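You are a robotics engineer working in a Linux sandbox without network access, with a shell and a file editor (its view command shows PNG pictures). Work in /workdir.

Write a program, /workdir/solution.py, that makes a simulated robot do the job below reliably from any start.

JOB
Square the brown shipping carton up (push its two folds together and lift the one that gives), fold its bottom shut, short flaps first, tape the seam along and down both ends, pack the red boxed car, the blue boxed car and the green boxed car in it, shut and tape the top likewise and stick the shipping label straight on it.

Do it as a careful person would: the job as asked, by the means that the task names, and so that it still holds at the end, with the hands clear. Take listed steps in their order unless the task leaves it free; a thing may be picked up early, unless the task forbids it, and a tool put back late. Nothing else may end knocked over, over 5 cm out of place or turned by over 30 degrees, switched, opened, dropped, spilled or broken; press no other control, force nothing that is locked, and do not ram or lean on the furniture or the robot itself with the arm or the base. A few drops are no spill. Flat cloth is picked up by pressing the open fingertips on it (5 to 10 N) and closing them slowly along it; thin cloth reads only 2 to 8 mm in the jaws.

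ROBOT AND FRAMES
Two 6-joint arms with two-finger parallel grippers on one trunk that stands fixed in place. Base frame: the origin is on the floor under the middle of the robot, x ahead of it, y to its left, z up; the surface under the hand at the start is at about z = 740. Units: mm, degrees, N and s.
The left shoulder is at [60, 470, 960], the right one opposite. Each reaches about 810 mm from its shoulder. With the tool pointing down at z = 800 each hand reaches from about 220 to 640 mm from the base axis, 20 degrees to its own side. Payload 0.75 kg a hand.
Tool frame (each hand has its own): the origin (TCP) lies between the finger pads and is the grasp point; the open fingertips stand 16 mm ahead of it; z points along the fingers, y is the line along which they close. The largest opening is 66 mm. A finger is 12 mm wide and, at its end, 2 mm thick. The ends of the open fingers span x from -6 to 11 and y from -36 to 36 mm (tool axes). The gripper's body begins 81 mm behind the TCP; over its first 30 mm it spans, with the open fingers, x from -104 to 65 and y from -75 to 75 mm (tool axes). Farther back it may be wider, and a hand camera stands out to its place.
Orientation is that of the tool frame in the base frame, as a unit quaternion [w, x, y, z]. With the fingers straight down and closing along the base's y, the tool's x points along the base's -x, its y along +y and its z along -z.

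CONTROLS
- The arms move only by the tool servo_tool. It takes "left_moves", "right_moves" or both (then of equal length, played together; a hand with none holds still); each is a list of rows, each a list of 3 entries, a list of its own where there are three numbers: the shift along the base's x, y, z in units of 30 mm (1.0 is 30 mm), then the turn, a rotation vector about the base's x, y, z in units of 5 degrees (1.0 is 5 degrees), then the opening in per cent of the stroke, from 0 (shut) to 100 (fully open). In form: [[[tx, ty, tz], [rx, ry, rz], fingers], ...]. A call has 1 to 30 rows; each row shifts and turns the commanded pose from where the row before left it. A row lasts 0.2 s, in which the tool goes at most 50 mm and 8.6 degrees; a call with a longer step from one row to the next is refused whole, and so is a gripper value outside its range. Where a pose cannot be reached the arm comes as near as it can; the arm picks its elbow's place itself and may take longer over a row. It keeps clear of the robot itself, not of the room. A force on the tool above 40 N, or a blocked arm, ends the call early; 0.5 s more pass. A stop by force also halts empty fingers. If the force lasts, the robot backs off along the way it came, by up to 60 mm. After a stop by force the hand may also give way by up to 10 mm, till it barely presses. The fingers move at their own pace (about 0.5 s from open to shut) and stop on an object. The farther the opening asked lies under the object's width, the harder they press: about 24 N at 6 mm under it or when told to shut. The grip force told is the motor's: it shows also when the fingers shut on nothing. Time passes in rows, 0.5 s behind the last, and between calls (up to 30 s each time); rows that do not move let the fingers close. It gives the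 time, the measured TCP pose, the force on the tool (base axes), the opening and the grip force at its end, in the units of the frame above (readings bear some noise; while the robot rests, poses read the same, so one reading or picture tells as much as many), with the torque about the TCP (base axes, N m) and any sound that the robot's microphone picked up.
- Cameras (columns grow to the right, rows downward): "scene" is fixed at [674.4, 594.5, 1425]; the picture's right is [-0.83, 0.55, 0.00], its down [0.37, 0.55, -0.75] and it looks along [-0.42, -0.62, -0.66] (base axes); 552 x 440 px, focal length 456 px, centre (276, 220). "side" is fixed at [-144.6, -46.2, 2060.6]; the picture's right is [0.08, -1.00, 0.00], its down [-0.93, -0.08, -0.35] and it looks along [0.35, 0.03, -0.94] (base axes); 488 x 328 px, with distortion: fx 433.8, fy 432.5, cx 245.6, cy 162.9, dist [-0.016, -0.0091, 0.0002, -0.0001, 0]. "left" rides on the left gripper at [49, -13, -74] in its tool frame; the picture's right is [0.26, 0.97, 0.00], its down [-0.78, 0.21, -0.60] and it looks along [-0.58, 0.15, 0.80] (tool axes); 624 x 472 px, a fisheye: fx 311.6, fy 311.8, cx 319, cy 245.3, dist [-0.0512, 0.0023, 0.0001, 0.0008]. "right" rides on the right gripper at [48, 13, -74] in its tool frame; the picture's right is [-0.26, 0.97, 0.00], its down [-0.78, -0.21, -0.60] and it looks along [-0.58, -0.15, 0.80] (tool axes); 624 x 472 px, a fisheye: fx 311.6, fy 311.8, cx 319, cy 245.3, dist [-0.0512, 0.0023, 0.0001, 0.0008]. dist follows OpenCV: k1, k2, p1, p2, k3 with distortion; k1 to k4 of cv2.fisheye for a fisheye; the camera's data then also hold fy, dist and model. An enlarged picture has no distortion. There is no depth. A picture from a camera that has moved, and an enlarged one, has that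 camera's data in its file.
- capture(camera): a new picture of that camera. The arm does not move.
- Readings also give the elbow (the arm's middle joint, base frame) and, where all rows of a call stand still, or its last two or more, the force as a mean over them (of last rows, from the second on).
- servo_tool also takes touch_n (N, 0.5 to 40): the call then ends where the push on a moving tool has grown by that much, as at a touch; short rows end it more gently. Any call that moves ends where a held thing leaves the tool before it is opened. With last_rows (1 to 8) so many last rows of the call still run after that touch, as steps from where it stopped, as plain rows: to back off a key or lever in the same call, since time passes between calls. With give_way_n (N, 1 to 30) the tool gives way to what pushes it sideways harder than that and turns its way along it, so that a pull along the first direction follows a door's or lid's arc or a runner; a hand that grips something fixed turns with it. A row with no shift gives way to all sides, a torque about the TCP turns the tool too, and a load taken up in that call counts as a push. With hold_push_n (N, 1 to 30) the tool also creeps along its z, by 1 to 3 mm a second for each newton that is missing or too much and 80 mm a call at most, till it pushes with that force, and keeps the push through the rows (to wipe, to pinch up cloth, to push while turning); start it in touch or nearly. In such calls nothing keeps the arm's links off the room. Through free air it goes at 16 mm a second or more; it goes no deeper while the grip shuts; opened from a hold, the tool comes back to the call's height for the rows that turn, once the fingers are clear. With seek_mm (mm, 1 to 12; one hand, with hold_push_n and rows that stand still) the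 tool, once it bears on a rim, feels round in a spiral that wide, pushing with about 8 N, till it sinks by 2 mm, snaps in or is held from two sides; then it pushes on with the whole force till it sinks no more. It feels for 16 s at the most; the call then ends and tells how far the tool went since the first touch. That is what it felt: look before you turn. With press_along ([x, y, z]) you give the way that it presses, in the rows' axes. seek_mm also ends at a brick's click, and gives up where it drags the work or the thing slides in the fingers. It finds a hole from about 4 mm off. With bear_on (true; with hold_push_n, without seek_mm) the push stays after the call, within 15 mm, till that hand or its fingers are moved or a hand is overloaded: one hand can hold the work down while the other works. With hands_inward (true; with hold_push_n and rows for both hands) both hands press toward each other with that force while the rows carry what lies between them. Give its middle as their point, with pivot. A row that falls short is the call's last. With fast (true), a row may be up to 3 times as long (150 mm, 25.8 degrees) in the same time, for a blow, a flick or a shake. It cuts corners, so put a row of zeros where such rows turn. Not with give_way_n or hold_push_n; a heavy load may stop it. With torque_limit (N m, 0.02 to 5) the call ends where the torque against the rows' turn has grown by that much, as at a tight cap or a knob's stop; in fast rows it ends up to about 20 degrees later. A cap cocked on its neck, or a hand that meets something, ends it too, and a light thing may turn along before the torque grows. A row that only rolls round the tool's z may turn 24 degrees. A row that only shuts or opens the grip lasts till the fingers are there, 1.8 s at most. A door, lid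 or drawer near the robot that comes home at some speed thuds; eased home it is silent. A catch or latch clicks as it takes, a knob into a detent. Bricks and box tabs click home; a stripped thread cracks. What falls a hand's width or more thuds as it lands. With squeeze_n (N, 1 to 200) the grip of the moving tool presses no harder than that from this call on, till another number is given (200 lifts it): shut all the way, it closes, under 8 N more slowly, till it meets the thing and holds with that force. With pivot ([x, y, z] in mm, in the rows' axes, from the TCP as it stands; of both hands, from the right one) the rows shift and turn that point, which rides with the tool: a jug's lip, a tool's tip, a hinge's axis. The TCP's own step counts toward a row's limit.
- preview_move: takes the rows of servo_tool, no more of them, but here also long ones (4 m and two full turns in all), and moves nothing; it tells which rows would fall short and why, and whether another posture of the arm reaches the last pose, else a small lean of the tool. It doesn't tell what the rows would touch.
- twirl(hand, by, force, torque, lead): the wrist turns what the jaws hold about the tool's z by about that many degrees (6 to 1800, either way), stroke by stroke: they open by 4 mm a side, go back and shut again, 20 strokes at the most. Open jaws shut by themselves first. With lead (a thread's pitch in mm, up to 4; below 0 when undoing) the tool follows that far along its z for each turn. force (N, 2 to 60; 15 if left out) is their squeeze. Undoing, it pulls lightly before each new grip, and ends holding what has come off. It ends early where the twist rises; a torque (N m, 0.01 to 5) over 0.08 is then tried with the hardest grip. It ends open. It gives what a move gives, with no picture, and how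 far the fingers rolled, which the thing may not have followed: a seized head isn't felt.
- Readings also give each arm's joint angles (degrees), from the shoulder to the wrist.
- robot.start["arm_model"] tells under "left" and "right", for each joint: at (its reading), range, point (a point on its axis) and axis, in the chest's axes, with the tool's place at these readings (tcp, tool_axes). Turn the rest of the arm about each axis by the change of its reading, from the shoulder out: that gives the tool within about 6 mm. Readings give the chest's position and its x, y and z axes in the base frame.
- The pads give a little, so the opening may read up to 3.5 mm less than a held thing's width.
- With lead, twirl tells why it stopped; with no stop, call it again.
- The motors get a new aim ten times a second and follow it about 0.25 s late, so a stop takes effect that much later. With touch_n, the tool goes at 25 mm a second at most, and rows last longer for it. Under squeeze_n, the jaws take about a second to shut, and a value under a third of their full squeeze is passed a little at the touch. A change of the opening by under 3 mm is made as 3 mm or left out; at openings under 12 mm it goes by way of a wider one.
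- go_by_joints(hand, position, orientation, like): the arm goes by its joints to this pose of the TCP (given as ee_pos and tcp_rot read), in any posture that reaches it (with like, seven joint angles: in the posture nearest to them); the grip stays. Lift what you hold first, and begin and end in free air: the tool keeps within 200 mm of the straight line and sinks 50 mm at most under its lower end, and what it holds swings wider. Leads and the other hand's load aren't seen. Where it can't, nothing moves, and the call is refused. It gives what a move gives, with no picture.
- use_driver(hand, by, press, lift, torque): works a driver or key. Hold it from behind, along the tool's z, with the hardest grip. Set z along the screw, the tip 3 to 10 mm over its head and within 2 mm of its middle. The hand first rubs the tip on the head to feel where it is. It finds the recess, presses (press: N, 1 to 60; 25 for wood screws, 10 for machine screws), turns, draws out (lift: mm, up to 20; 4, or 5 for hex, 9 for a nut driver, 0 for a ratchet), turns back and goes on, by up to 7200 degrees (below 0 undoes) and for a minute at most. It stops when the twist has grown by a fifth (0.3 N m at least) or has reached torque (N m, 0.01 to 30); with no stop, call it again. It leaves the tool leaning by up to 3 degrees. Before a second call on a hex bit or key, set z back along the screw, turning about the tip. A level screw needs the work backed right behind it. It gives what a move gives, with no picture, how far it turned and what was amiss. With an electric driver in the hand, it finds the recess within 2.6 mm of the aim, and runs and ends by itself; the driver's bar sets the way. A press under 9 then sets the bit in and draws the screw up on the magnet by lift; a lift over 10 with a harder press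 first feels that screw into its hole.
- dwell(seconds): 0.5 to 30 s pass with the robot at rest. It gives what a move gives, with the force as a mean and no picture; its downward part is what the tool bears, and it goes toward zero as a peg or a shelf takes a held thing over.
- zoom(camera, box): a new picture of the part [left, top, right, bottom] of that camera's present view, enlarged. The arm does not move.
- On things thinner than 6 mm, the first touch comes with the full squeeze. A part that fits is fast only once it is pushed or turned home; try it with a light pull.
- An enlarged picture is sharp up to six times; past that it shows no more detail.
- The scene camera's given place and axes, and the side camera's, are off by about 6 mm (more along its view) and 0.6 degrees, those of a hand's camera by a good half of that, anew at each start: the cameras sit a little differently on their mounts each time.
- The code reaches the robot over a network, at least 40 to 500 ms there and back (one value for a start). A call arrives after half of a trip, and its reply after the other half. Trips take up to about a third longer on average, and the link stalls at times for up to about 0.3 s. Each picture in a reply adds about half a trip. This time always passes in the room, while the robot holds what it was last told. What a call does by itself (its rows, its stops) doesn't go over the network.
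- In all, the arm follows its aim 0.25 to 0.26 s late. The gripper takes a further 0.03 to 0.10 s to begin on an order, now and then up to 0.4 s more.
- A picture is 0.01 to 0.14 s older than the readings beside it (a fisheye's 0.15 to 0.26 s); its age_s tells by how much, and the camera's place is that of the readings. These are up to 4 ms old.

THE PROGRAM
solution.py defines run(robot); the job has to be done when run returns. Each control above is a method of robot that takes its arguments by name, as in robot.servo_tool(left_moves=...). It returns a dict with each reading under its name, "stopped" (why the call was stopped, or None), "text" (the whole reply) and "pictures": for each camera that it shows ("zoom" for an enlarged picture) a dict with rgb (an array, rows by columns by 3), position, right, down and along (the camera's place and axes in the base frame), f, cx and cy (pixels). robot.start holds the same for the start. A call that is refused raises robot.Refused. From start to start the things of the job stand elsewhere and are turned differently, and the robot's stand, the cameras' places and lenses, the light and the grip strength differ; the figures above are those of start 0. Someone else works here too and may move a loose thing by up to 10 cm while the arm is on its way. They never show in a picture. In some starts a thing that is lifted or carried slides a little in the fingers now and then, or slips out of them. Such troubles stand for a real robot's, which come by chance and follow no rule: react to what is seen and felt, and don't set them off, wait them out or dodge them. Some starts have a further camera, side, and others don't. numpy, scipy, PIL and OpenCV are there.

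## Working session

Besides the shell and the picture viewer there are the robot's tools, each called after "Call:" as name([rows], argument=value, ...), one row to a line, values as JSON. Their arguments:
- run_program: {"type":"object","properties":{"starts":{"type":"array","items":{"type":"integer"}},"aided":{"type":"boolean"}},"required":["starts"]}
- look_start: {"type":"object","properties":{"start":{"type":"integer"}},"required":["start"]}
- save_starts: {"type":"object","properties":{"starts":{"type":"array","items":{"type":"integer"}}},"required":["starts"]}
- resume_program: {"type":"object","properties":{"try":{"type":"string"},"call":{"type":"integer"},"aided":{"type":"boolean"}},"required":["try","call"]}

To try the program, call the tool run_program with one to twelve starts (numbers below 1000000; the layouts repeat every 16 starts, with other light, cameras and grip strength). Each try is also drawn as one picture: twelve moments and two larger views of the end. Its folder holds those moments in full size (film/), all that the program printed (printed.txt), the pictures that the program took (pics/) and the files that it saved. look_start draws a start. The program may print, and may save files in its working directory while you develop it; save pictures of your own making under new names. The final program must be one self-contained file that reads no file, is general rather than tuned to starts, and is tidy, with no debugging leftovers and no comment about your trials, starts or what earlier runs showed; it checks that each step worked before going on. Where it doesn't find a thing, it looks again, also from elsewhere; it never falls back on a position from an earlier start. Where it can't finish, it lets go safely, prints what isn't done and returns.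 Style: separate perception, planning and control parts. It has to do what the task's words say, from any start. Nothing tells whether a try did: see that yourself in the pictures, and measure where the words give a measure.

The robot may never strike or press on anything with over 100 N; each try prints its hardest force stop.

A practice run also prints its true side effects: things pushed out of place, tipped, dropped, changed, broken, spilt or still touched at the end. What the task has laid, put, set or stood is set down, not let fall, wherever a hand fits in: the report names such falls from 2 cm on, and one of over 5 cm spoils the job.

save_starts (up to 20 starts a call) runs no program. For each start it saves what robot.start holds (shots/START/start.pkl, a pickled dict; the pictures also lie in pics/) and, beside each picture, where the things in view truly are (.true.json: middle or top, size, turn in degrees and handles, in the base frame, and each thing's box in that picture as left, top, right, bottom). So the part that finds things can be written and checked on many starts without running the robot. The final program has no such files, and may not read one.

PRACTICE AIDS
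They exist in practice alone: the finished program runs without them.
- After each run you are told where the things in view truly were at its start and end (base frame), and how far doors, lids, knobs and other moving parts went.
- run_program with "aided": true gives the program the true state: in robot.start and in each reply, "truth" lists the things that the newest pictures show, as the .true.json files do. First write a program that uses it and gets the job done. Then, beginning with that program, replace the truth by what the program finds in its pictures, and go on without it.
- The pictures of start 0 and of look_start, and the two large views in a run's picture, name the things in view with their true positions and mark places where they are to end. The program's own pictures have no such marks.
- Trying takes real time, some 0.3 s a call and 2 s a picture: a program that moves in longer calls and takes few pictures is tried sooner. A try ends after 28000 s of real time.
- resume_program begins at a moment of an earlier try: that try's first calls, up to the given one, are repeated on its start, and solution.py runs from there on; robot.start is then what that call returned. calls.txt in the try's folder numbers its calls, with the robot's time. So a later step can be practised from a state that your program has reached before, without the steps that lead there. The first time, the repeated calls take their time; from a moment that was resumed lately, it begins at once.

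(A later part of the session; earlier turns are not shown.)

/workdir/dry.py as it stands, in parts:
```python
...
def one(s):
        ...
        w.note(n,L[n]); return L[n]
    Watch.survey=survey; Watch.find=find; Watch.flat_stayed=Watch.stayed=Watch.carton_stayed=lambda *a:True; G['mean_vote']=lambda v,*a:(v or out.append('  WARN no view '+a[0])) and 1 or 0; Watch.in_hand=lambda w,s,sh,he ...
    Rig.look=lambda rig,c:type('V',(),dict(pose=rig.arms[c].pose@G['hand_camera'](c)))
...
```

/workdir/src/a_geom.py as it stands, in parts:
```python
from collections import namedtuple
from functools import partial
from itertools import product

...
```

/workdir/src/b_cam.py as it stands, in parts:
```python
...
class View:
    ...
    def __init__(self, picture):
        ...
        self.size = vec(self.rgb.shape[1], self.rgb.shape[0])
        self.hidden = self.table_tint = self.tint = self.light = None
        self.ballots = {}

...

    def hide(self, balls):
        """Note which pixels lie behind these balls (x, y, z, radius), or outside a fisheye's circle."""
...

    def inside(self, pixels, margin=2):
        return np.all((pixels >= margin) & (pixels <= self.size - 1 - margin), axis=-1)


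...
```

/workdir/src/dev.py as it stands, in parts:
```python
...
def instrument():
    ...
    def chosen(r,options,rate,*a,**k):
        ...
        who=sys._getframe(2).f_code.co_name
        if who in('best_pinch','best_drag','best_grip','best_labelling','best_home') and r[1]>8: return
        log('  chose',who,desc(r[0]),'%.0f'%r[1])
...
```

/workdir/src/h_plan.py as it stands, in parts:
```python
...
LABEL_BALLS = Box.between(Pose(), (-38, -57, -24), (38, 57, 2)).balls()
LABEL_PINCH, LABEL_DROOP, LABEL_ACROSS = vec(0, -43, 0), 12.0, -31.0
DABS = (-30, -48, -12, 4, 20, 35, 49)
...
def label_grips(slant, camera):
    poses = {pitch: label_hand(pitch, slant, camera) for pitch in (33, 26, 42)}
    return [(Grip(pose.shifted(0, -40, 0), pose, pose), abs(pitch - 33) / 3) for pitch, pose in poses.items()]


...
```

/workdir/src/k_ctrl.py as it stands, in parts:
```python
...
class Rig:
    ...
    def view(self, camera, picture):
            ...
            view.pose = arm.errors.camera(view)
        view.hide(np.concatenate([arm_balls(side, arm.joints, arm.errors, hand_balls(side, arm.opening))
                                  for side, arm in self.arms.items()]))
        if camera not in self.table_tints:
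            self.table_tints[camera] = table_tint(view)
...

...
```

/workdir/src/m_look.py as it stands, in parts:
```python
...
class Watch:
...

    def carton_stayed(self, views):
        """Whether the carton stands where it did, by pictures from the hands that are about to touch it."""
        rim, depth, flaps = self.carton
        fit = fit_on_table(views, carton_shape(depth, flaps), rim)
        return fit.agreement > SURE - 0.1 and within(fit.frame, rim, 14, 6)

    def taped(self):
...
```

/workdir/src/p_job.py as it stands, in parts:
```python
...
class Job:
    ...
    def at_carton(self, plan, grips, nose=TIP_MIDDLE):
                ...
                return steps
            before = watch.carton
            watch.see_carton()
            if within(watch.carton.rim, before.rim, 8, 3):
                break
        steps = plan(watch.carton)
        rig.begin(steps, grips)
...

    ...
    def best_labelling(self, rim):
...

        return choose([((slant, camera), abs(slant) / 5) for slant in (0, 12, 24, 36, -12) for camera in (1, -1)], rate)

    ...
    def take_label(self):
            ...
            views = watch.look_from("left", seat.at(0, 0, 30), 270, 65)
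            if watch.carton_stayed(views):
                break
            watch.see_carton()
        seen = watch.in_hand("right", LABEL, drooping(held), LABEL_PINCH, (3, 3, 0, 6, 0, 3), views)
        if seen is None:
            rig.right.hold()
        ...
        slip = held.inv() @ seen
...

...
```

View /workdir/m.png

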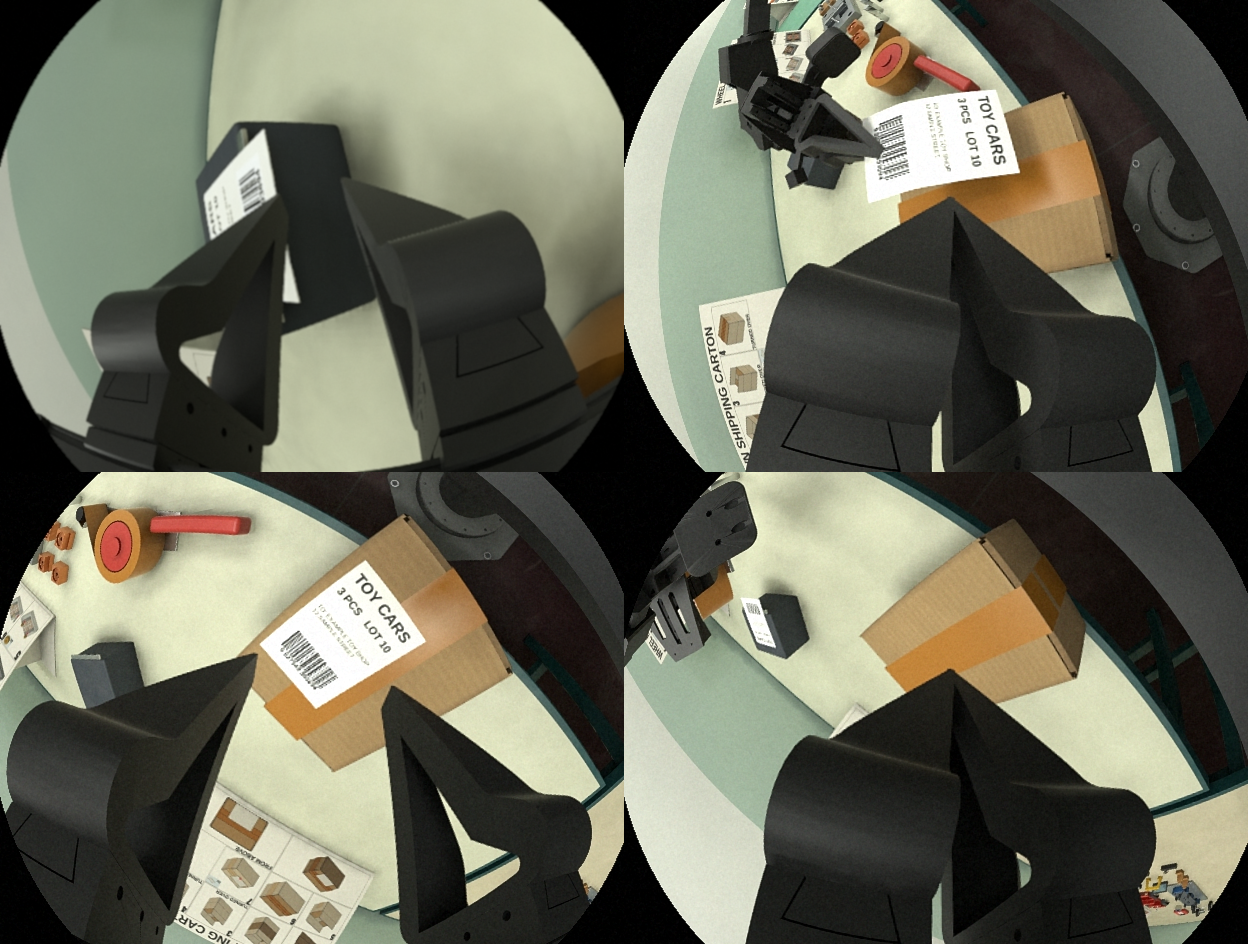

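```bash
cd /workdir; cat > /tmp/e.py <<'E'
from ed import *
between('b_cam.py','    def hide(self, balls):','    def inside','''    def without(self, balls):
        """The same view, blind to what lies behind these balls (x, y, z, radius) or outside a fisheye's circle."""
        step = 4
        grid = np.stack(np.meshgrid(*[np.arange(step / 2, n, step) - 0.5 for n in self.size]), -1)
        rays, offsets = self.rays(grid), balls[:, :3] - self.pose.p
        distance = np.linalg.norm(offsets, axis=1)
        apart = distance > 1.5 * balls[:, 3]
        edge = np.sqrt(np.maximum(distance ** 2 - (1.15 * balls[:, 3] + 1.5) ** 2, 0))
        hidden = (rays @ offsets[apart].T > edge[apart]).any(-1)
        if self.fisheye:
            hidden |= np.linalg.norm(grid - self.c, axis=-1) > 0.5 * self.size[0]
        view = copy(self)
        view.hidden = self.hidden | (cv2.resize(hidden.astype(np.float32), self.rgb.shape[1::-1]) > 0.25)
        view.ballots = {}
        return view

''')
rep('b_cam.py','''        self.hidden = self.table_tint = self.tint = self.light = None
''','''        self.hidden = np.zeros(self.rgb.shape[:2], bool)
        self.table_tint = self.tint = self.light = None
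''')
rep('a_geom.py','from functools import partial\n','from copy import copy\nfrom functools import partial\n')
rep('k_ctrl.py','''        view.hide(np.concatenate([arm_balls(side, arm.joints, arm.errors, hand_balls(side, arm.opening))
                                  for side, arm in self.arms.items()]))
''','''        view = view.without(np.concatenate([arm_balls(side, arm.joints, arm.errors, hand_balls(side, arm.opening))
                                            for side, arm in self.arms.items()]))
''')
rep('m_look.py','''        rim, depth, flaps = self.carton
        fit = fit_on_table(views, carton_shape(depth, flaps), rim)
''','''        rim, depth, flaps = self.carton
        burdens = np.concatenate([placed(arm.pose, arm.burden) for arm in self.rig.arms.values()])
        fit = fit_on_table([view.without(burdens) for view in views], carton_shape(depth, flaps), rim)
''')
rep('h_plan.py','''for pitch in (33, 26, 42)}
    return [(Grip(pose.shifted(0, -40, 0), pose, pose), abs(pitch - 33) / 3) for pitch, pose in poses.items()]''','''for pitch in (33, 27, 37, 41, 46)}
    return [(Grip(pose.shifted(0, -32, 0), pose, pose), abs(pitch - 33) / 4) for pitch, pose in poses.items()]''')
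rep('p_job.py','abs(slant) / 5) for slant in (0, 12, 24, 36, -12)','abs(slant) / 8) for slant in range(-12, 43, 6)')
rep('p_job.py','''        return held @ Pose(slip.at(LABEL_PINCH), rot_z(yaw_of(slip.x))) @ Pose(-LABEL_PINCH)''','''        twist = yaw_of(slip.x)
        return held @ Pose(slip.at(LABEL_PINCH), rot_z(twist * ramp(abs(twist), 3, 9))) @ Pose(-LABEL_PINCH)''')
rep('p_job.py','''            if watch.carton_stayed(views):
                break
            watch.see_carton()
        seen = watch.in_hand("right", LABEL, drooping(held), LABEL_PINCH, (3, 3, 0, 6, 0, 3), views)
''','''            seen = watch.in_hand("right", LABEL, drooping(held), LABEL_PINCH, (3, 3, 0, 6, 0, 3), views)
            if watch.carton_stayed(views) or not watch.carton_moved():
                break
''')
rep('p_job.py','''            before = watch.carton
            watch.see_carton()
            if within(watch.carton.rim, before.rim, 8, 3):
                break
''','''            if not watch.carton_moved():
                break
''')
rep('m_look.py','''    def carton_stayed(''','''    def carton_moved(self):
        """Look at the carton anew; true if it no longer stands where it did."""
        before = self.carton
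        self.see_carton()
        return not within(self.carton.rim, before.rim, 8, 3)

    def carton_stayed(''')
rep('h_plan.py','vec(0, -43, 0), 12.0, -31.0','vec(0, -43, 0), 14.0, -31.0')
rep('dev.py',"'best_labelling','best_home') and r[1]>8","'best_home') and r[1]>8")
E
PYTHONPATH=. python3 /tmp/e.py; sed -i "s/Watch.flat_stayed=Watch.stayed=Watch.carton_stayed=lambda \*a:True;/Watch.flat_stayed=Watch.stayed=Watch.carton_stayed=lambda *a:True;/" dry.py; cat > dr.sh <<'E'
#!/bin/bash
# dr.sh a b [cut] [flags] : dry runs on two cores
m=$(( ($1+$2)/2 )); export OMP_NUM_THREADS=1 OPENBLAS_NUM_THREADS=1; python3 dry.py $1:$m $4 > /tmp/d1.txt & python3 dry.py $m:$2 $4 > /tmp/d2.txt; wait; cat /tmp/d1.txt /tmp/d2.txt | cut -c1-${3:-330}
E
./dr.sh 0 16 520 -c
```

```text
0 1167s cpu60 (295,-335,740)-70:10 G(-47,0,25)(6,-3,-8):3 (410,10,749)-85:2 (410,10,749)-85:4 (380,40,920)-102:3 (380,40,920)-102:20 (345,-35,920)-24:20 [(405,15,740)-8:-1]:17 (405,15,848)-8:15 G(33,-2,19)(5,2,-9):-1 G(3,-3,19)(0,3,-10):6 (435,325,762)85:20 (405,15,848)-8:17 (405,15,848)-8:20 (380,10,848)-102:20 (360,-35,848)-24:20 (360,-35,848)-24:18 [18:1]:20 
   ! 1 dwell  ['heard: rip'] 
   ! 2 servo_tool  ['heard: rip'] 
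   ! 3 servo_tool  ['heard: rip'] 
   ! 4 servo_tool  ['heard: rip'] 
   ! 5 servo_tool  ['heard: rip'] 
   ! 6 servo_tool  ['heard: rip'] 
   rated best_grip G(-47,0,25)(6,-3,-8) 3 
   tight reach_for right 3 4 robot step1.0 (52,30,123,-18,64,-42) 
   ! 7 servo_tool  ['heard: rip'] 
   ! 8 servo_tool  ['heard: rip'] 
   ! 9 servo_tool  ['heard: rip'] 
   ! 10 servo_tool  ['heard: rip'] 
   ! 11 servo_tool  ['heard: rip'] 
   tight set_down right 4 2 feeder label step0.5 (58,20,123,-30,63,-32) 
   ! 12 servo_tool  ['heard: rip'] 
   ! 13 servo_tool  ['heard: rip'] 
   ! 14 servo_tool  ['heard: rip'] 
   ! 15 servo_tool  ['heard: rip'] 
   ! 16 dwell  ['heard: rip'] 
   rated place_flat_carton (410,10,749)-85 2 4 4 9 18 
   ! 17 servo_tool  ['heard: rip'] 
   ! 18 servo_tool  ['heard: rip'] 
   ! 19 servo_tool  ['heard: rip'] 
   ! 20 servo_tool  ['heard: rip'] 
   ! 21 servo_tool  ['heard: rip'] 
   ! 22 servo_tool  ['heard: rip'] 
   ! 23 servo_tool  ['heard: rip'] 
   ! 24 servo_tool  ['heard: rip'] 
   ! 25 servo_tool  ['heard: rip'] 
   ! 26 servo_tool  ['heard: rip'] 
   ! 27 servo_tool  ['heard: rip'] 
   ! 28 servo_tool  ['heard: rip'] 
   rated place_flat_carton (410,10,749)-85 4 4 9 
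   rated best_standing (380,40,920)-102 74 4 3 29 29 
   tight open_flat_carton left 4 6 blue car box step6.0 (33,31,114,35,28,98) 
   tight open_flat_carton right 3 5 feeder body step21.0 (20,52,81,87,93,145) 
   ! 29 servo_tool  ['heard: rip'] 
   ! 30 servo_tool  ['heard: rip'] 
   ! 31 servo_tool  ['heard: rip'] 
   WARN open_flat_carton right feeder body 1 
   ! 32 servo_tool  ['heard: rip'] 
   ! 33 servo_tool  ['heard: rip'] 
   ! 34 servo_tool  ['heard: rip'] 
   ! 35 servo_tool  ['heard: rip'] 
   ! 36 servo_tool  ['heard: rip'] 
   ! 37 servo_tool  ['heard: rip'] 
   ! 38 servo_tool  ['heard: rip'] 
   ! 39 servo_tool  ['heard: rip'] 
   ! 40 servo_tool  ['heard: rip'] 
   ! 41 servo_tool  ['heard: rip'] 
   ! 42 servo_tool  ['heard: rip'] 
   ! 43 servo_tool  ['heard: rip'] 
   ! 44 servo_tool  ['heard: rip'] 
   ! 45 servo_tool  ['heard: rip'] 
   ! 46 servo_tool  ['heard: rip'] 
   ! 47 servo_tool  ['heard: rip'] 
   ! 48 servo_tool  ['heard: rip'] 
   ! 49 servo_tool  ['heard: rip'] 
   ! 50 servo_tool  ['heard: rip'] 
   ! 51 servo_tool  ['heard: rip'] 
   ! 52 servo_tool  ['heard: rip'] 
   ! 53 servo_tool  ['heard: rip'] 
   ! 54 servo_tool  ['heard: rip'] 
   ! 55 servo_tool  ['heard: rip'] 
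   ! 56 servo_tool  ['heard: rip'] 
   ! 57 servo_tool  ['heard: rip'] 
   ! 58 dwell  ['heard: rip'] 
   ! 59 servo_tool  ['heard: rip'] 
   ! 60 servo_tool  ['heard: rip'] 
   ! 61 servo_tool  ['heard: rip'] 
   ! 62 servo_tool  ['heard: rip'] 
   ! 63 servo_tool  ['heard: rip'] 
   ! 64 servo_tool  ['heard: rip'] 
   ! 65 servo_tool  ['heard: rip'] 
   ! 66 servo_tool  ['heard: rip'] 
   ! 67 servo_tool  ['heard: rip'] 
   ! 68 servo_tool  ['heard: rip'] 
   ! 69 servo_tool  ['heard: rip'] 
   ! 70 dwell  ['heard: rip'] 
   ! 71 servo_tool  ['heard: rip'] 
   ! 72 servo_tool  ['heard: rip'] 
   ! 73 servo_tool  ['heard: rip'] 
   ! 74 servo_tool  ['heard: rip'] 
   ! 75 servo_tool  ['heard: rip'] 
   ! 76 dwell  ['heard: rip'] 
   ! 77 servo_tool  ['heard: rip'] 
   ! 78 servo_tool  ['heard: rip'] 
   ! 79 servo_tool  ['heard: rip'] 
   ! 80 servo_tool  ['heard: rip'] 
   ! 81 servo_tool  ['heard: rip'] 
   ! 82 servo_tool  ['heard: rip'] 
   ! 83 servo_tool  ['heard: rip'] 
   ! 84 servo_tool  ['heard: rip'] 
   ! 85 servo_tool  ['heard: rip'] 
   ! 86 servo_tool  ['heard: rip'] 
   ! 87 servo_tool  ['heard: rip'] 
   ! 88 servo_tool  ['heard: rip'] 
   ! 89 servo_tool  ['heard: rip'] 
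   ! 90 servo_tool  ['heard: rip'] 
   ! 91 servo_tool  ['heard: rip'] 
   ! 92 servo_tool  ['heard: rip'] 
   ! 93 servo_tool  ['heard: rip'] 
   ! 94 servo_tool  ['heard: rip'] 
   ! 95 servo_tool  ['heard: rip'] 
   ! 96 servo_tool  ['heard: rip'] 
   ! 97 servo_tool  ['heard: rip'] 
   ! 98 servo_tool  ['heard: rip'] 
   ! 99 dwell  ['heard: rip'] 
   ! 100 dwell  ['heard: rip'] 
   ! 101 dwell  ['heard: rip'] 
   ! 102 dwell  ['heard: rip'] 
   ! 103 dwell  ['heard: rip'] 
   ! 104 dwell  ['heard: rip'] 
   ! 105 dwell  ['heard: rip'] 
   ! 106 dwell  ['heard: rip'] 
   ! 107 dwell  ['heard: rip'] 
   ! 108 servo_tool  ['heard: rip'] 
   ! 109 servo_tool  ['heard: rip'] 
   ! 110 servo_tool  ['heard: rip'] 
   ! 111 servo_tool  ['heard: rip'] 
   ! 112 dwell  ['heard: rip'] 
   ! 113 servo_tool  ['heard: rip'] 
   ! 114 servo_tool  ['heard: rip'] 
   ! 115 servo_tool  ['heard: rip'] 
   ! 116 servo_tool  ['heard: rip'] 
   ! 117 servo_tool  ['heard: rip'] 
   ! 118 dwell  ['heard: rip'] 
   ! 119 servo_tool  ['heard: rip'] 
   ! 120 servo_tool  ['heard: rip'] 
   ! 121 servo_tool  ['heard: rip'] 
   ! 122 servo_tool  ['heard: rip'] 
   ! 123 servo_tool  ['heard: rip'] 
   ! 124 servo_tool  ['heard: rip'] 
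   ! 125 servo_tool  ['heard: rip'] 
   ! 126 servo_tool  ['heard: rip'] 
   ! 127 servo_tool  ['heard: rip'] 
   ! 128 servo_tool  ['heard: rip'] 
   ! 129 servo_tool  ['heard: rip'] 
   ! 130 servo_tool  ['heard: rip'] 
   ! 131 servo_tool  ['heard: rip'] 
   ! 132 servo_tool  ['heard: rip'] 
   ! 133 servo_tool  ['heard: rip'] 
   ! 134 servo_tool  ['heard: rip'] 
   ! 135 servo_tool  ['heard: rip'] 
   ! 136 servo_tool  ['heard: rip'] 
   ! 137 servo_tool  ['heard: rip'] 
   ! 138 servo_tool  ['heard: rip'] 
   ! 139 servo_tool  ['heard: rip'] 
   ! 140 servo_tool  ['heard: rip'] 
   ! 141 servo_tool  ['heard: rip'] 
   ! 142 servo_tool  ['heard: rip'] 
   ! 143 servo_tool  ['heard: rip'] 
   ! 144 servo_tool  ['heard: rip'] 
   ! 145 servo_tool  ['heard: rip'] 
   ! 146 servo_tool  ['heard: rip'] 
   ! 147 servo_tool  ['heard: rip'] 
   ! 148 servo_tool  ['heard: rip'] 
   ! 149 servo_tool  ['heard: rip'] 
   ! 150 servo_tool  ['heard: rip'] 
   ! 151 servo_tool  ['heard: rip'] 
   ! 152 servo_tool  ['heard: rip'] 
   ! 153 servo_tool  ['heard: rip'] 
   ! 154 servo_tool  ['heard: rip'] 
   ! 155 servo_tool  ['heard: rip'] 
   ! 156 servo_tool  ['heard: rip'] 
   ! 157 servo_tool  ['heard: rip'] 
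   ! 158 servo_tool  ['heard: rip'] 
   ! 159 servo_tool  ['heard: rip'] 
   ! 160 servo_tool  ['heard: rip'] 
   ! 161 servo_tool  ['heard: rip'] 
   ! 162 servo_tool  ['heard: rip'] 
   ! 163 servo_tool  ['heard: rip'] 
   ! 164 servo_tool  ['heard: rip'] 
   ! 165 dwell  ['heard: rip'] 
   ! 166 servo_tool  ['heard: rip'] 
   ! 167 servo_tool  ['heard: rip'] 
   ! 168 servo_tool  ['heard: rip'] 
   ! 169 servo_tool  ['heard: rip'] 
   ! 170 servo_tool  ['heard: rip'] 
   ! 171 servo_tool  ['heard: rip'] 
   ! 172 servo_tool  ['heard: rip'] 
   ! 173 servo_tool  ['heard: rip'] 
   ! 174 servo_tool  ['heard: rip'] 
   ! 175 servo_tool  ['heard: rip'] 
   ! 176 servo_tool  ['heard: rip'] 
   ! 177 servo_tool  ['heard: rip'] 
   ! 178 servo_tool  ['heard: rip'] 
   ! 179 servo_tool  ['heard: rip'] 
   ! 180 servo_tool  ['heard: rip'] 
   ! 181 servo_tool  ['heard: rip'] 
   ! 182 servo_tool  ['heard: rip'] 
   ! 183 servo_tool  ['heard: rip'] 
   ! 184 servo_tool  ['heard: rip'] 
   ! 185 servo_tool  ['heard: rip'] 
   ! 186 servo_tool  ['heard: rip'] 
   ! 187 servo_tool  ['heard: rip'] 
   ! 188 servo_tool  ['heard: rip'] 
   ! 189 servo_tool  ['heard: rip'] 
   ! 190 servo_tool  ['heard: rip'] 
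   ! 191 servo_tool  ['heard: rip'] 
   ! 192 servo_tool  ['heard: rip'] 
   ! 193 servo_tool  ['heard: rip'] 
   ! 194 servo_tool  ['heard: rip'] 
   ! 195 servo_tool  ['heard: rip'] 
   ! 196 servo_tool  ['heard: rip'] 
   ! 197 servo_tool  ['heard: rip'] 
   ! 198 servo_tool  ['heard: rip'] 
   ! 199 servo_tool  ['heard: rip'] 
   ! 200 servo_tool  ['heard: rip'] 
   ! 201 servo_tool  ['heard: rip'] 
   ! 202 servo_tool  ['heard: rip'] 
   ! 203 servo_tool  ['heard: rip'] 
   ! 204 servo_tool  ['heard: rip'] 
   ! 205 servo_tool  ['heard: rip'] 
   ! 206 servo_tool  ['heard: rip'] 
   ! 207 servo_tool  ['heard: rip'] 
   ! 208 servo_tool  ['heard: rip'] 
   ! 209 servo_tool  ['heard: rip'] 
   ! 210 servo_tool  ['heard: rip'] 
   ! 211 servo_tool  ['heard: rip'] 
   ! 212 servo_tool  ['heard: rip'] 
   ! 213 servo_tool  ['heard: rip'] 
   ! 214 servo_tool  ['heard: rip'] 
   ! 215 servo_tool  ['heard: rip'] 
   ! 216 servo_tool  ['heard: rip'] 
   ! 217 dwell  ['heard: rip'] 
   ! 218 servo_tool  ['heard: rip'] 
   rated best_grip G(33,-2,19)(5,2,-9) -1 
   ! 219 servo_tool  ['heard: rip'] 
   ! 220 servo_tool  ['heard: rip'] 
   ! 221 servo_tool  ['heard: rip'] 
   ! 222 servo_tool  ['heard: rip'] 
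   ! 223 servo_tool  ['heard: rip'] 
   ! 224 servo_tool  ['heard: rip'] 
   ! 225 servo_tool  ['heard: rip'] 
   ! 226 servo_tool  ['heard: rip'] 
   ! 227 servo_tool  ['heard: rip'] 
   ! 228 servo_tool  ['heard: rip'] 
   ! 229 servo_tool  ['heard: rip'] 
   ! 230 servo_tool  ['heard: rip'] 
   ! 231 servo_tool  ['heard: rip'] 
   ! 232 servo_tool  ['heard: rip'] 
   ! 233 servo_tool  ['heard: rip'] 
   ! 234 servo_tool  ['heard: rip'] 
   ! 235 servo_tool  ['heard: rip'] 
   ! 236 servo_tool  ['heard: rip'] 
   ! 237 servo_tool  ['heard: rip'] 
   ! 238 servo_tool  ['heard: rip'] 
   ! 239 servo_tool  ['heard: rip'] 
   ! 240 servo_tool  ['heard: rip'] 
   ! 241 servo_tool  ['heard: rip'] 
   ! 242 dwell  ['heard: rip'] 
   ! 243 servo_tool  ['heard: rip'] 
   ! 244 servo_tool  ['heard: rip'] 
   ! 245 servo_tool  ['heard: rip'] 
   ! 246 servo_tool  ['heard: rip'] 
   ! 247 servo_tool  ['heard: rip'] 
   ! 248 servo_tool  ['heard: rip'] 
   ! 249 servo_tool  ['heard: rip'] 
   ! 250 servo_tool  ['heard: rip'] 
   ! 251 servo_tool  ['heard: rip'] 
   ! 252 servo_tool  ['heard: rip'] 
   ! 253 servo_tool  ['heard: rip'] 
   ! 254 servo_tool  ['heard: rip'] 
   ! 255 servo_tool  ['heard: rip'] 
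   ! 256 servo_tool  ['heard: rip'] 
   ! 257 servo_tool  ['heard: rip'] 
   ! 258 servo_tool  ['heard: rip'] 
   ! 259 servo_tool  ['heard: rip'] 
   ! 260 dwell  ['heard: rip'] 
   ! 261 servo_tool  ['heard: rip'] 
   ! 262 servo_tool  ['heard: rip'] 
   ! 263 servo_tool  ['heard: rip'] 
   ! 264 servo_tool  ['heard: rip'] 
   ! 265 servo_tool  ['heard: rip'] 
   ! 266 servo_tool  ['heard: rip'] 
   ! 267 servo_tool  ['heard: rip'] 
   ! 268 servo_tool  ['heard: rip'] 
   ! 269 servo_tool  ['heard: rip'] 
   ! 270 servo_tool  ['heard: rip'] 
   ! 271 servo_tool  ['heard: rip'] 
   ! 272 servo_tool  ['heard: rip'] 
   ! 273 servo_tool  ['heard: rip'] 
   ! 274 servo_tool  ['heard: rip'] 
   ! 275 servo_tool  ['heard: rip'] 
   ! 276 dwell  ['heard: rip'] 
   ! 277 servo_tool  ['heard: rip'] 
   ! 278 servo_tool  ['heard: rip'] 
   ! 279 servo_tool  ['heard: rip'] 
   ! 280 servo_tool  ['heard: rip'] 
   ! 281 servo_tool  ['heard: rip'] 
   ! 282 servo_tool  ['heard: rip'] 
   ! 283 servo_tool  ['heard: rip'] 
   ! 284 servo_tool  ['heard: rip'] 
   ! 285 servo_tool  ['heard: rip'] 
   ! 286 servo_tool  ['heard: rip'] 
   ! 287 servo_tool  ['heard: rip'] 
   ! 288 servo_tool  ['heard: rip'] 
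   ! 289 servo_tool  ['heard: rip'] 
   ! 290 servo_tool  ['heard: rip'] 
   ! 291 servo_tool  ['heard: rip'] 
   ! 292 servo_tool  ['heard: rip'] 
   ! 293 servo_tool  ['heard: rip'] 
   ! 294 servo_tool  ['heard: rip'] 
   ! 295 servo_tool  ['heard: rip'] 
   ! 296 servo_tool  ['heard: rip'] 
   ! 297 servo_tool  ['heard: rip'] 
   ! 298 servo_tool  ['heard: rip'] 
   ! 299 servo_tool  ['heard: rip'] 
   ! 300 servo_tool  ['heard: rip'] 
   ! 301 dwell  ['heard: rip'] 
   ! 302 servo_tool  ['heard: rip'] 
   ! 303 servo_tool  ['heard: rip'] 
   ! 304 servo_tool  ['heard: rip'] 
   ! 305 servo_tool  ['heard: rip'] 
   ! 306 servo_tool  ['heard: rip'] 
   ! 307 dwell  ['heard: rip'] 
   ! 308 servo_tool  ['heard: rip'] 
   ! 309 servo_tool  ['heard: rip'] 
   ! 310 servo_tool  ['heard: rip'] 
   ! 311 servo_tool  ['heard: rip'] 
   ! 312 servo_tool  ['heard: rip'] 
   ! 313 servo_tool  ['heard: rip'] 
   ! 314 servo_tool  ['heard: rip'] 
   ! 315 servo_tool  ['heard: rip'] 
   ! 316 servo_tool  ['heard: rip'] 
   ! 317 servo_tool  ['heard: rip'] 
   ! 318 servo_tool  ['heard: rip'] 
   ! 319 servo_tool  ['heard: rip'] 
   ! 320 servo_tool  ['heard: rip'] 
   ! 321 servo_tool  ['heard: rip'] 
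   ! 322 servo_tool  ['heard: rip'] 
   ! 323 servo_tool  ['heard: rip'] 
   ! 324 servo_tool  ['heard: rip'] 
   ! 325 servo_tool  ['heard: rip'] 
   ! 326 servo_tool  ['heard: rip'] 
   ! 327 servo_tool  ['heard: rip'] 
   ! 328 servo_tool  ['heard: rip'] 
   ! 329 servo_tool  ['heard: rip'] 
   ! 330 dwell  ['heard: rip'] 
   ! 331 dwell  ['heard: rip'] 
   ! 332 dwell  ['heard: rip'] 
   ! 333 dwell  ['heard: rip'] 
   ! 334 dwell  ['heard: rip'] 
   ! 335 dwell  ['heard: rip'] 
   ! 336 dwell  ['heard: rip'] 
   ! 337 dwell  ['heard: rip'] 
   ! 338 dwell  ['heard: rip'] 
   ! 339 servo_tool  ['heard: rip'] 
   ! 340 servo_tool  ['heard: rip'] 
   ! 341 servo_tool  ['heard: rip'] 
   ! 342 servo_tool  ['heard: rip'] 
   ! 343 dwell  ['heard: rip'] 
   ! 344 servo_tool  ['heard: rip'] 
   ! 345 servo_tool  ['heard: rip'] 
   ! 346 servo_tool  ['heard: rip'] 
   ! 347 servo_tool  ['heard: rip'] 
   ! 348 servo_tool  ['heard: rip'] 
   ! 349 dwell  ['heard: rip'] 
   ! 350 servo_tool  ['heard: rip'] 
   ! 351 servo_tool  ['heard: rip'] 
   ! 352 servo_tool  ['heard: rip'] 
   ! 353 servo_tool  ['heard: rip'] 
   ! 354 servo_tool  ['heard: rip'] 
   ! 355 servo_tool  ['heard: rip'] 
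   ! 356 servo_tool  ['heard: rip'] 
   ! 357 servo_tool  ['heard: rip'] 
   ! 358 servo_tool  ['heard: rip'] 
   ! 359 servo_tool  ['heard: rip'] 
   ! 360 servo_tool  ['heard: rip'] 
   ! 361 servo_tool  ['heard: rip'] 
   ! 362 servo_tool  ['heard: rip'] 
   ! 363 servo_tool  ['heard: rip'] 
   ! 364 servo_tool  ['heard: rip'] 
   ! 365 servo_tool  ['heard: rip'] 
   ! 366 servo_tool  ['heard: rip'] 
   ! 367 servo_tool  ['heard: rip'] 
   ! 368 servo_tool  ['heard: rip'] 
   ! 369 servo_tool  ['heard: rip'] 
   ! 370 servo_tool  ['heard: rip'] 
   ! 371 servo_tool  ['heard: rip'] 
   ! 372 servo_tool  ['heard: rip'] 
   ! 373 servo_tool  ['heard: rip'] 
   ! 374 servo_tool  ['heard: rip'] 
   ! 375 servo_tool  ['heard: rip'] 
   ! 376 servo_tool  ['heard: rip'] 
   ! 377 servo_tool  ['heard: rip'] 
   ! 378 servo_tool  ['heard: rip'] 
   ! 379 servo_tool  ['heard: rip'] 
   ! 380 servo_tool  ['heard: rip'] 
   ! 381 servo_tool  ['heard: rip'] 
   ! 382 servo_tool  ['heard: rip'] 
   ! 383 servo_tool  ['heard: rip'] 
   ! 384 servo_tool  ['heard: rip'] 
   ! 385 servo_tool  ['heard: rip'] 
   ! 386 servo_tool  ['heard: rip'] 
   ! 387 servo_tool  ['heard: rip'] 
   ! 388 servo_tool  ['heard: rip'] 
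< truncated lines 400-6785 >
...servo_tool  ['heard: rip'] 
   ! 34 servo_tool  ['heard: rip'] 
   ! 35 servo_tool  ['heard: rip'] 
   ! 36 servo_tool  ['heard: rip'] 
   ! 37 servo_tool  ['heard: rip'] 
   ! 38 servo_tool  ['heard: rip'] 
   ! 39 servo_tool  ['heard: rip'] 
   ! 40 servo_tool  ['heard: rip'] 
   ! 41 servo_tool  ['heard: rip'] 
   ! 42 servo_tool  ['heard: rip'] 
   ! 43 servo_tool  ['heard: rip'] 
   ! 44 servo_tool  ['heard: rip'] 
   ! 45 servo_tool  ['heard: rip'] 
   ! 46 dwell  ['heard: rip'] 
   ! 47 servo_tool  ['heard: rip'] 
   ! 48 servo_tool  ['heard: rip'] 
   ! 49 servo_tool  ['heard: rip'] 
   ! 50 servo_tool  ['heard: rip'] 
   ! 51 servo_tool  ['heard: rip'] 
   ! 52 servo_tool  ['heard: rip'] 
   ! 53 servo_tool  ['heard: rip'] 
   ! 54 servo_tool  ['heard: rip'] 
   ! 55 servo_tool  ['heard: rip'] 
   ! 56 servo_tool  ['heard: rip'] 
   ! 57 servo_tool  ['heard: rip'] 
   ! 58 dwell  ['heard: rip'] 
   ! 59 servo_tool  ['heard: rip'] 
   ! 60 servo_tool  ['heard: rip'] 
   ! 61 servo_tool  ['heard: rip'] 
   ! 62 servo_tool  ['heard: rip'] 
   ! 63 servo_tool  ['heard: rip'] 
   ! 64 dwell  ['heard: rip'] 
   ! 65 servo_tool  ['heard: rip'] 
   ! 66 servo_tool  ['heard: rip'] 
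   ! 67 servo_tool  ['heard: rip'] 
   ! 68 servo_tool  ['heard: rip'] 
   ! 69 servo_tool  ['heard: rip'] 
   ! 70 servo_tool  ['heard: rip'] 
   ! 71 servo_tool  ['heard: rip'] 
   ! 72 servo_tool  ['heard: rip'] 
   ! 73 servo_tool  ['heard: rip'] 
   ! 74 servo_tool  ['heard: rip'] 
   ! 75 servo_tool  ['heard: rip'] 
   ! 76 servo_tool  ['heard: rip'] 
   ! 77 servo_tool  ['heard: rip'] 
   ! 78 servo_tool  ['heard: rip'] 
   ! 79 servo_tool  ['heard: rip'] 
   ! 80 servo_tool  ['heard: rip'] 
   ! 81 servo_tool  ['heard: rip'] 
   ! 82 servo_tool  ['heard: rip'] 
   ! 83 servo_tool  ['heard: rip'] 
   ! 84 servo_tool  ['heard: rip'] 
   ! 85 servo_tool  ['heard: rip'] 
   ! 86 servo_tool  ['heard: rip'] 
   ! 87 dwell  ['heard: rip'] 
   ! 88 dwell  ['heard: rip'] 
   ! 89 dwell  ['heard: rip'] 
   ! 90 dwell  ['heard: rip'] 
   ! 91 dwell  ['heard: rip'] 
   ! 92 dwell  ['heard: rip'] 
   ! 93 dwell  ['heard: rip'] 
   ! 94 dwell  ['heard: rip'] 
   ! 95 dwell  ['heard: rip'] 
   ! 96 servo_tool  ['heard: rip'] 
   ! 97 servo_tool  ['heard: rip'] 
   ! 98 servo_tool  ['heard: rip'] 
   ! 99 servo_tool  ['heard: rip'] 
   ! 100 dwell  ['heard: rip'] 
   ! 101 servo_tool  ['heard: rip'] 
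   ! 102 servo_tool  ['heard: rip'] 
   ! 103 servo_tool  ['heard: rip'] 
   ! 104 servo_tool  ['heard: rip'] 
   ! 105 servo_tool  ['heard: rip'] 
   ! 106 dwell  ['heard: rip'] 
   ! 107 servo_tool  ['heard: rip'] 
   ! 108 servo_tool  ['heard: rip'] 
   ! 109 servo_tool  ['heard: rip'] 
   ! 110 servo_tool  ['heard: rip'] 
   ! 111 servo_tool  ['heard: rip'] 
   ! 112 servo_tool  ['heard: rip'] 
   ! 113 servo_tool  ['heard: rip'] 
   ! 114 servo_tool  ['heard: rip'] 
   ! 115 servo_tool  ['heard: rip'] 
   ! 116 servo_tool  ['heard: rip'] 
   ! 117 servo_tool  ['heard: rip'] 
   ! 118 servo_tool  ['heard: rip'] 
   ! 119 servo_tool  ['heard: rip'] 
   ! 120 servo_tool  ['heard: rip'] 
   ! 121 servo_tool  ['heard: rip'] 
   ! 122 servo_tool  ['heard: rip'] 
   ! 123 servo_tool  ['heard: rip'] 
   ! 124 servo_tool  ['heard: rip'] 
   ! 125 servo_tool  ['heard: rip'] 
   ! 126 servo_tool  ['heard: rip'] 
   ! 127 servo_tool  ['heard: rip'] 
   ! 128 servo_tool  ['heard: rip'] 
   ! 129 servo_tool  ['heard: rip'] 
   ! 130 servo_tool  ['heard: rip'] 
   ! 131 servo_tool  ['heard: rip'] 
   ! 132 servo_tool  ['heard: rip'] 
   ! 133 servo_tool  ['heard: rip'] 
   ! 134 servo_tool  ['heard: rip'] 
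   ! 135 servo_tool  ['heard: rip'] 
   ! 136 servo_tool  ['heard: rip'] 
   ! 137 servo_tool  ['heard: rip'] 
   ! 138 servo_tool  ['heard: rip'] 
   ! 139 servo_tool  ['heard: rip'] 
   ! 140 servo_tool  ['heard: rip'] 
   ! 141 servo_tool  ['heard: rip'] 
   ! 142 servo_tool  ['heard: rip'] 
   ! 143 servo_tool  ['heard: rip'] 
   ! 144 servo_tool  ['heard: rip'] 
   ! 145 servo_tool  ['heard: rip'] 
   ! 146 servo_tool  ['heard: rip'] 
   ! 147 servo_tool  ['heard: rip'] 
   ! 148 servo_tool  ['heard: rip'] 
   ! 149 servo_tool  ['heard: rip'] 
   ! 150 servo_tool  ['heard: rip'] 
   ! 151 servo_tool  ['heard: rip'] 
   ! 152 dwell  ['heard: rip'] 
   ! 153 servo_tool  ['heard: rip'] 
   ! 154 servo_tool  ['heard: rip'] 
   ! 155 go_by_joints  ['heard: rip'] 
   ! 156 servo_tool  ['heard: rip'] 
   ! 157 servo_tool  ['heard: rip'] 
   ! 158 servo_tool  ['heard: rip'] 
   ! 159 servo_tool  ['heard: rip'] 
   ! 160 servo_tool  ['heard: rip'] 
   ! 161 servo_tool  ['heard: rip'] 
   ! 162 servo_tool  ['heard: rip'] 
   ! 163 servo_tool  ['heard: rip'] 
   ! 164 servo_tool  ['heard: rip'] 
   ! 165 servo_tool  ['heard: rip'] 
   ! 166 servo_tool  ['heard: rip'] 
   ! 167 servo_tool  ['heard: rip'] 
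   ! 168 servo_tool  ['heard: rip'] 
   ! 169 servo_tool  ['heard: rip'] 
   ! 170 servo_tool  ['heard: rip'] 
   ! 171 servo_tool  ['heard: rip'] 
   ! 172 go_by_joints  ['heard: rip'] 
   ! 173 servo_tool  ['heard: rip'] 
   ! 174 servo_tool  ['heard: rip'] 
   ! 175 servo_tool  ['heard: rip'] 
   ! 176 go_by_joints  ['heard: rip'] 
   ! 177 servo_tool  ['heard: rip'] 
   ! 178 servo_tool  ['heard: rip'] 
   ! 179 servo_tool  ['heard: rip'] 
   ! 180 servo_tool  ['heard: rip'] 
   ! 181 servo_tool  ['heard: rip'] 
   ! 182 servo_tool  ['heard: rip'] 
   ! 183 servo_tool  ['heard: rip'] 
   ! 184 servo_tool  ['heard: rip'] 
   ! 185 servo_tool  ['heard: rip'] 
   ! 186 servo_tool  ['heard: rip'] 
   ! 187 servo_tool  ['heard: rip'] 
   ! 188 servo_tool  ['heard: rip'] 
   ! 189 servo_tool  ['heard: rip'] 
   ! 190 servo_tool  ['heard: rip'] 
   ! 191 servo_tool  ['heard: rip'] 
   ! 192 servo_tool  ['heard: rip'] 
   ! 193 go_by_joints  ['heard: rip'] 
   ! 194 servo_tool  ['heard: rip'] 
   ! 195 servo_tool  ['heard: rip'] 
   ! 196 servo_tool  ['heard: rip'] 
   ! 197 servo_tool  ['heard: rip'] 
   ! 198 servo_tool  ['heard: rip'] 
   ! 199 servo_tool  ['heard: rip'] 
   ! 200 servo_tool  ['heard: rip'] 
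   ! 201 servo_tool  ['heard: rip'] 
   ! 202 servo_tool  ['heard: rip'] 
   ! 203 servo_tool  ['heard: rip'] 
   ! 204 servo_tool  ['heard: rip'] 
   ! 205 servo_tool  ['heard: rip'] 
   ! 206 servo_tool  ['heard: rip'] 
   ! 207 servo_tool  ['heard: rip'] 
   ! 208 servo_tool  ['heard: rip'] 
   ! 209 servo_tool  ['heard: rip'] 
   ! 210 dwell  ['heard: rip'] 
   ! 211 servo_tool  ['heard: rip'] 
   ! 212 servo_tool  ['heard: rip'] 
   ! 213 servo_tool  ['heard: rip'] 
   ! 214 servo_tool  ['heard: rip'] 
   ! 215 servo_tool  ['heard: rip'] 
   ! 216 servo_tool  ['heard: rip'] 
   ! 217 servo_tool  ['heard: rip'] 
   ! 218 servo_tool  ['heard: rip'] 
   ! 219 servo_tool  ['heard: rip'] 
   ! 220 servo_tool  ['heard: rip'] 
   ! 221 servo_tool  ['heard: rip'] 
   ! 222 servo_tool  ['heard: rip'] 
   ! 223 servo_tool  ['heard: rip'] 
   ! 224 servo_tool  ['heard: rip'] 
   ! 225 servo_tool  ['heard: rip'] 
   ! 226 servo_tool  ['heard: rip'] 
   ! 227 servo_tool  ['heard: rip'] 
   ! 228 servo_tool  ['heard: rip'] 
   ! 229 servo_tool  ['heard: rip'] 
   ! 230 servo_tool  ['heard: rip'] 
   ! 231 servo_tool  ['heard: rip'] 
   ! 232 servo_tool  ['heard: rip'] 
   ! 233 servo_tool  ['heard: rip'] 
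   ! 234 servo_tool  ['heard: rip'] 
   ! 235 servo_tool  ['heard: rip'] 
   ! 236 servo_tool  ['heard: rip'] 
   ! 237 servo_tool  ['heard: rip'] 
   ! 238 dwell  ['heard: rip'] 
   ! 239 servo_tool  ['heard: rip'] 
   ! 240 servo_tool  ['heard: rip'] 
   ! 241 servo_tool  ['heard: rip'] 
   ! 242 servo_tool  ['heard: rip'] 
   ! 243 servo_tool  ['heard: rip'] 
   ! 244 servo_tool  ['heard: rip'] 
   ! 245 servo_tool  ['heard: rip'] 
   ! 246 servo_tool  ['heard: rip'] 
   ! 247 servo_tool  ['heard: rip'] 
   ! 248 servo_tool  ['heard: rip'] 
   ! 249 servo_tool  ['heard: rip'] 
   ! 250 servo_tool  ['heard: rip'] 
   ! 251 servo_tool  ['heard: rip'] 
   ! 252 servo_tool  ['heard: rip'] 
   ! 253 servo_tool  ['heard: rip'] 
   ! 254 dwell  ['heard: rip'] 
   ! 255 servo_tool  ['heard: rip'] 
   ! 256 servo_tool  ['heard: rip'] 
   ! 257 servo_tool  ['heard: rip'] 
   ! 258 servo_tool  ['heard: rip'] 
   ! 259 servo_tool  ['heard: rip'] 
   ! 260 servo_tool  ['heard: rip'] 
   ! 261 servo_tool  ['heard: rip'] 
   ! 262 servo_tool  ['heard: rip'] 
   ! 263 servo_tool  ['heard: rip'] 
   ! 264 servo_tool  ['heard: rip'] 
   ! 265 servo_tool  ['heard: rip'] 
   ! 266 servo_tool  ['heard: rip'] 
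   ! 267 servo_tool  ['heard: rip'] 
   ! 268 servo_tool  ['heard: rip'] 
   ! 269 servo_tool  ['heard: rip'] 
   ! 270 dwell  ['heard: rip'] 
   ! 271 servo_tool  ['heard: rip'] 
   ! 272 servo_tool  ['heard: rip'] 
   ! 273 servo_tool  ['heard: rip'] 
   ! 274 servo_tool  ['heard: rip'] 
   ! 275 servo_tool  ['heard: rip'] 
   ! 276 servo_tool  ['heard: rip'] 
   ! 277 servo_tool  ['heard: rip'] 
   ! 278 servo_tool  ['heard: rip'] 
   ! 279 servo_tool  ['heard: rip'] 
   ! 280 servo_tool  ['heard: rip'] 
   ! 281 servo_tool  ['heard: rip'] 
   ! 282 servo_tool  ['heard: rip'] 
   ! 283 servo_tool  ['heard: rip'] 
   ! 284 servo_tool  ['heard: rip'] 
   ! 285 servo_tool  ['heard: rip'] 
   ! 286 servo_tool  ['heard: rip'] 
   ! 287 servo_tool  ['heard: rip'] 
   ! 288 servo_tool  ['heard: rip'] 
   ! 289 servo_tool  ['heard: rip'] 
   ! 290 servo_tool  ['heard: rip'] 
   ! 291 servo_tool  ['heard: rip'] 
   ! 292 servo_tool  ['heard: rip'] 
   ! 293 servo_tool  ['heard: rip'] 
   ! 294 servo_tool  ['heard: rip'] 
   ! 295 dwell  ['heard: rip'] 
   ! 296 servo_tool  ['heard: rip'] 
   ! 297 servo_tool  ['heard: rip'] 
   ! 298 servo_tool  ['heard: rip'] 
   ! 299 servo_tool  ['heard: rip'] 
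   ! 300 servo_tool  ['heard: rip'] 
   ! 301 dwell  ['heard: rip'] 
   ! 302 servo_tool  ['heard: rip'] 
   ! 303 servo_tool  ['heard: rip'] 
   ! 304 servo_tool  ['heard: rip'] 
   ! 305 servo_tool  ['heard: rip'] 
   ! 306 servo_tool  ['heard: rip'] 
   ! 307 servo_tool  ['heard: rip'] 
   ! 308 servo_tool  ['heard: rip'] 
   ! 309 servo_tool  ['heard: rip'] 
   ! 310 servo_tool  ['heard: rip'] 
   ! 311 servo_tool  ['heard: rip'] 
   ! 312 servo_tool  ['heard: rip'] 
   ! 313 servo_tool  ['heard: rip'] 
   ! 314 servo_tool  ['heard: rip'] 
   ! 315 servo_tool  ['heard: rip'] 
   ! 316 servo_tool  ['heard: rip'] 
   ! 317 servo_tool  ['heard: rip'] 
   ! 318 servo_tool  ['heard: rip'] 
   ! 319 servo_tool  ['heard: rip'] 
   ! 320 servo_tool  ['heard: rip'] 
   ! 321 servo_tool  ['heard: rip'] 
   ! 322 servo_tool  ['heard: rip'] 
   ! 323 servo_tool  ['heard: rip'] 
   ! 324 dwell  ['heard: rip'] 
   ! 325 dwell  ['heard: rip'] 
   ! 326 dwell  ['heard: rip'] 
   ! 327 dwell  ['heard: rip'] 
   ! 328 dwell  ['heard: rip'] 
   ! 329 dwell  ['heard: rip'] 
   ! 330 dwell  ['heard: rip'] 
   ! 331 dwell  ['heard: rip'] 
   ! 332 dwell  ['heard: rip'] 
   ! 333 servo_tool  ['heard: rip'] 
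   ! 334 servo_tool  ['heard: rip'] 
   ! 335 servo_tool  ['heard: rip'] 
   ! 336 servo_tool  ['heard: rip'] 
   ! 337 dwell  ['heard: rip'] 
   ! 338 servo_tool  ['heard: rip'] 
   ! 339 servo_tool  ['heard: rip'] 
   ! 340 servo_tool  ['heard: rip'] 
   ! 341 servo_tool  ['heard: rip'] 
   ! 342 servo_tool  ['heard: rip'] 
   ! 343 dwell  ['heard: rip'] 
   ! 344 servo_tool  ['heard: rip'] 
   ! 345 servo_tool  ['heard: rip'] 
   ! 346 servo_tool  ['heard: rip'] 
   ! 347 servo_tool  ['heard: rip'] 
   ! 348 servo_tool  ['heard: rip'] 
   ! 349 servo_tool  ['heard: rip'] 
   ! 350 servo_tool  ['heard: rip'] 
   ! 351 servo_tool  ['heard: rip'] 
   ! 352 servo_tool  ['heard: rip'] 
   ! 353 servo_tool  ['heard: rip'] 
   ! 354 servo_tool  ['heard: rip'] 
   ! 355 servo_tool  ['heard: rip'] 
   ! 356 servo_tool  ['heard: rip'] 
   ! 357 servo_tool  ['heard: rip'] 
   ! 358 servo_tool  ['heard: rip'] 
   ! 359 servo_tool  ['heard: rip'] 
   ! 360 servo_tool  ['heard: rip'] 
   ! 361 servo_tool  ['heard: rip'] 
   ! 362 servo_tool  ['heard: rip'] 
   ! 363 servo_tool  ['heard: rip'] 
   ! 364 servo_tool  ['heard: rip'] 
   ! 365 servo_tool  ['heard: rip'] 
   ! 366 servo_tool  ['heard: rip'] 
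   ! 367 servo_tool  ['heard: rip'] 
   ! 368 servo_tool  ['heard: rip'] 
   ! 369 servo_tool  ['heard: rip'] 
   ! 370 servo_tool  ['heard: rip'] 
   ! 371 servo_tool  ['heard: rip'] 
   ! 372 servo_tool  ['heard: rip'] 
   ! 373 servo_tool  ['heard: rip'] 
   ! 374 servo_tool  ['heard: rip'] 
   ! 375 servo_tool  ['heard: rip'] 
   ! 376 servo_tool  ['heard: rip'] 
   ! 377 servo_tool  ['heard: rip'] 
   ! 378 servo_tool  ['heard: rip'] 
   ! 379 servo_tool  ['heard: rip'] 
   ! 380 servo_tool  ['heard: rip'] 
   ! 381 servo_tool  ['heard: rip'] 
   ! 382 servo_tool  ['heard: rip'] 
   ! 383 servo_tool  ['heard: rip'] 
   ! 384 servo_tool  ['heard: rip'] 
   ! 385 servo_tool  ['heard: rip'] 
   ! 386 servo_tool  ['heard: rip'] 
   ! 387 servo_tool  ['heard: rip'] 
   ! 388 servo_tool  ['heard: rip'] 
   ! 389 servo_tool  ['heard: rip'] 
   ! 390 dwell  ['heard: rip'] 
   ! 391 servo_tool  ['heard: rip'] 
   ! 392 servo_tool  ['heard: rip'] 
   ! 393 servo_tool  ['heard: rip'] 
   ! 394 servo_tool  ['heard: rip'] 
   ! 395 servo_tool  ['heard: rip'] 
   ! 396 servo_tool  ['heard: rip'] 
   ! 397 servo_tool  ['heard: rip'] 
   ! 398 servo_tool  ['heard: rip'] 
   ! 399 servo_tool  ['heard: rip'] 
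   ! 400 servo_tool  ['heard: rip'] 
   ! 401 servo_tool  ['heard: rip'] 
   ! 402 servo_tool  ['heard: rip'] 
   ! 403 servo_tool  ['heard: rip'] 
   ! 404 servo_tool  ['heard: rip'] 
   ! 405 servo_tool  ['heard: rip'] 
   ! 406 servo_tool  ['heard: rip'] 
   ! 407 servo_tool  ['heard: rip'] 
   ! 408 servo_tool  ['heard: rip'] 
   ! 409 servo_tool  ['heard: rip'] 
   ! 410 servo_tool  ['heard: rip'] 
   ! 411 servo_tool  ['heard: rip'] 
   ! 412 servo_tool  ['heard: rip'] 
   ! 413 servo_tool  ['heard: rip'] 
   ! 414 servo_tool  ['heard: rip'] 
   ! 415 servo_tool  ['heard: rip'] 
   ! 416 servo_tool  ['heard: rip'] 
   ! 417 servo_tool  ['heard: rip'] 
   ! 418 servo_tool  ['heard: rip'] 
   ! 419 servo_tool  ['heard: rip'] 
   ! 420 servo_tool  ['heard: rip'] 
   ! 421 servo_tool  ['heard: rip'] 
   ! 422 servo_tool  ['heard: rip'] 
   ! 423 servo_tool  ['heard: rip'] 
   ! 424 servo_tool  ['heard: rip'] 
   ! 425 servo_tool  ['heard: rip'] 
   ! 426 servo_tool  ['heard: rip'] 
   ! 427 servo_tool  ['heard: rip'] 
   ! 428 servo_tool  ['heard: rip'] 
   ! 429 servo_tool  ['heard: rip'] 
   ! 430 servo_tool  ['heard: rip'] 
   ! 431 servo_tool  ['heard: rip'] 
   ! 432 servo_tool  ['heard: rip'] 
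   ! 433 servo_tool  ['heard: rip'] 
   ! 434 servo_tool  ['heard: rip'] 
   ! 435 servo_tool  ['heard: rip'] 
   ! 436 servo_tool  ['heard: rip'] 
   ! 437 servo_tool  ['heard: rip'] 
   ! 438 servo_tool  ['heard: rip'] 
   ! 439 servo_tool  ['heard: rip'] 
   ! 440 servo_tool  ['heard: rip'] 
   ! 441 servo_tool  ['heard: rip'] 
   ! 442 servo_tool  ['heard: rip'] 
   ! 443 dwell  ['heard: rip']
```

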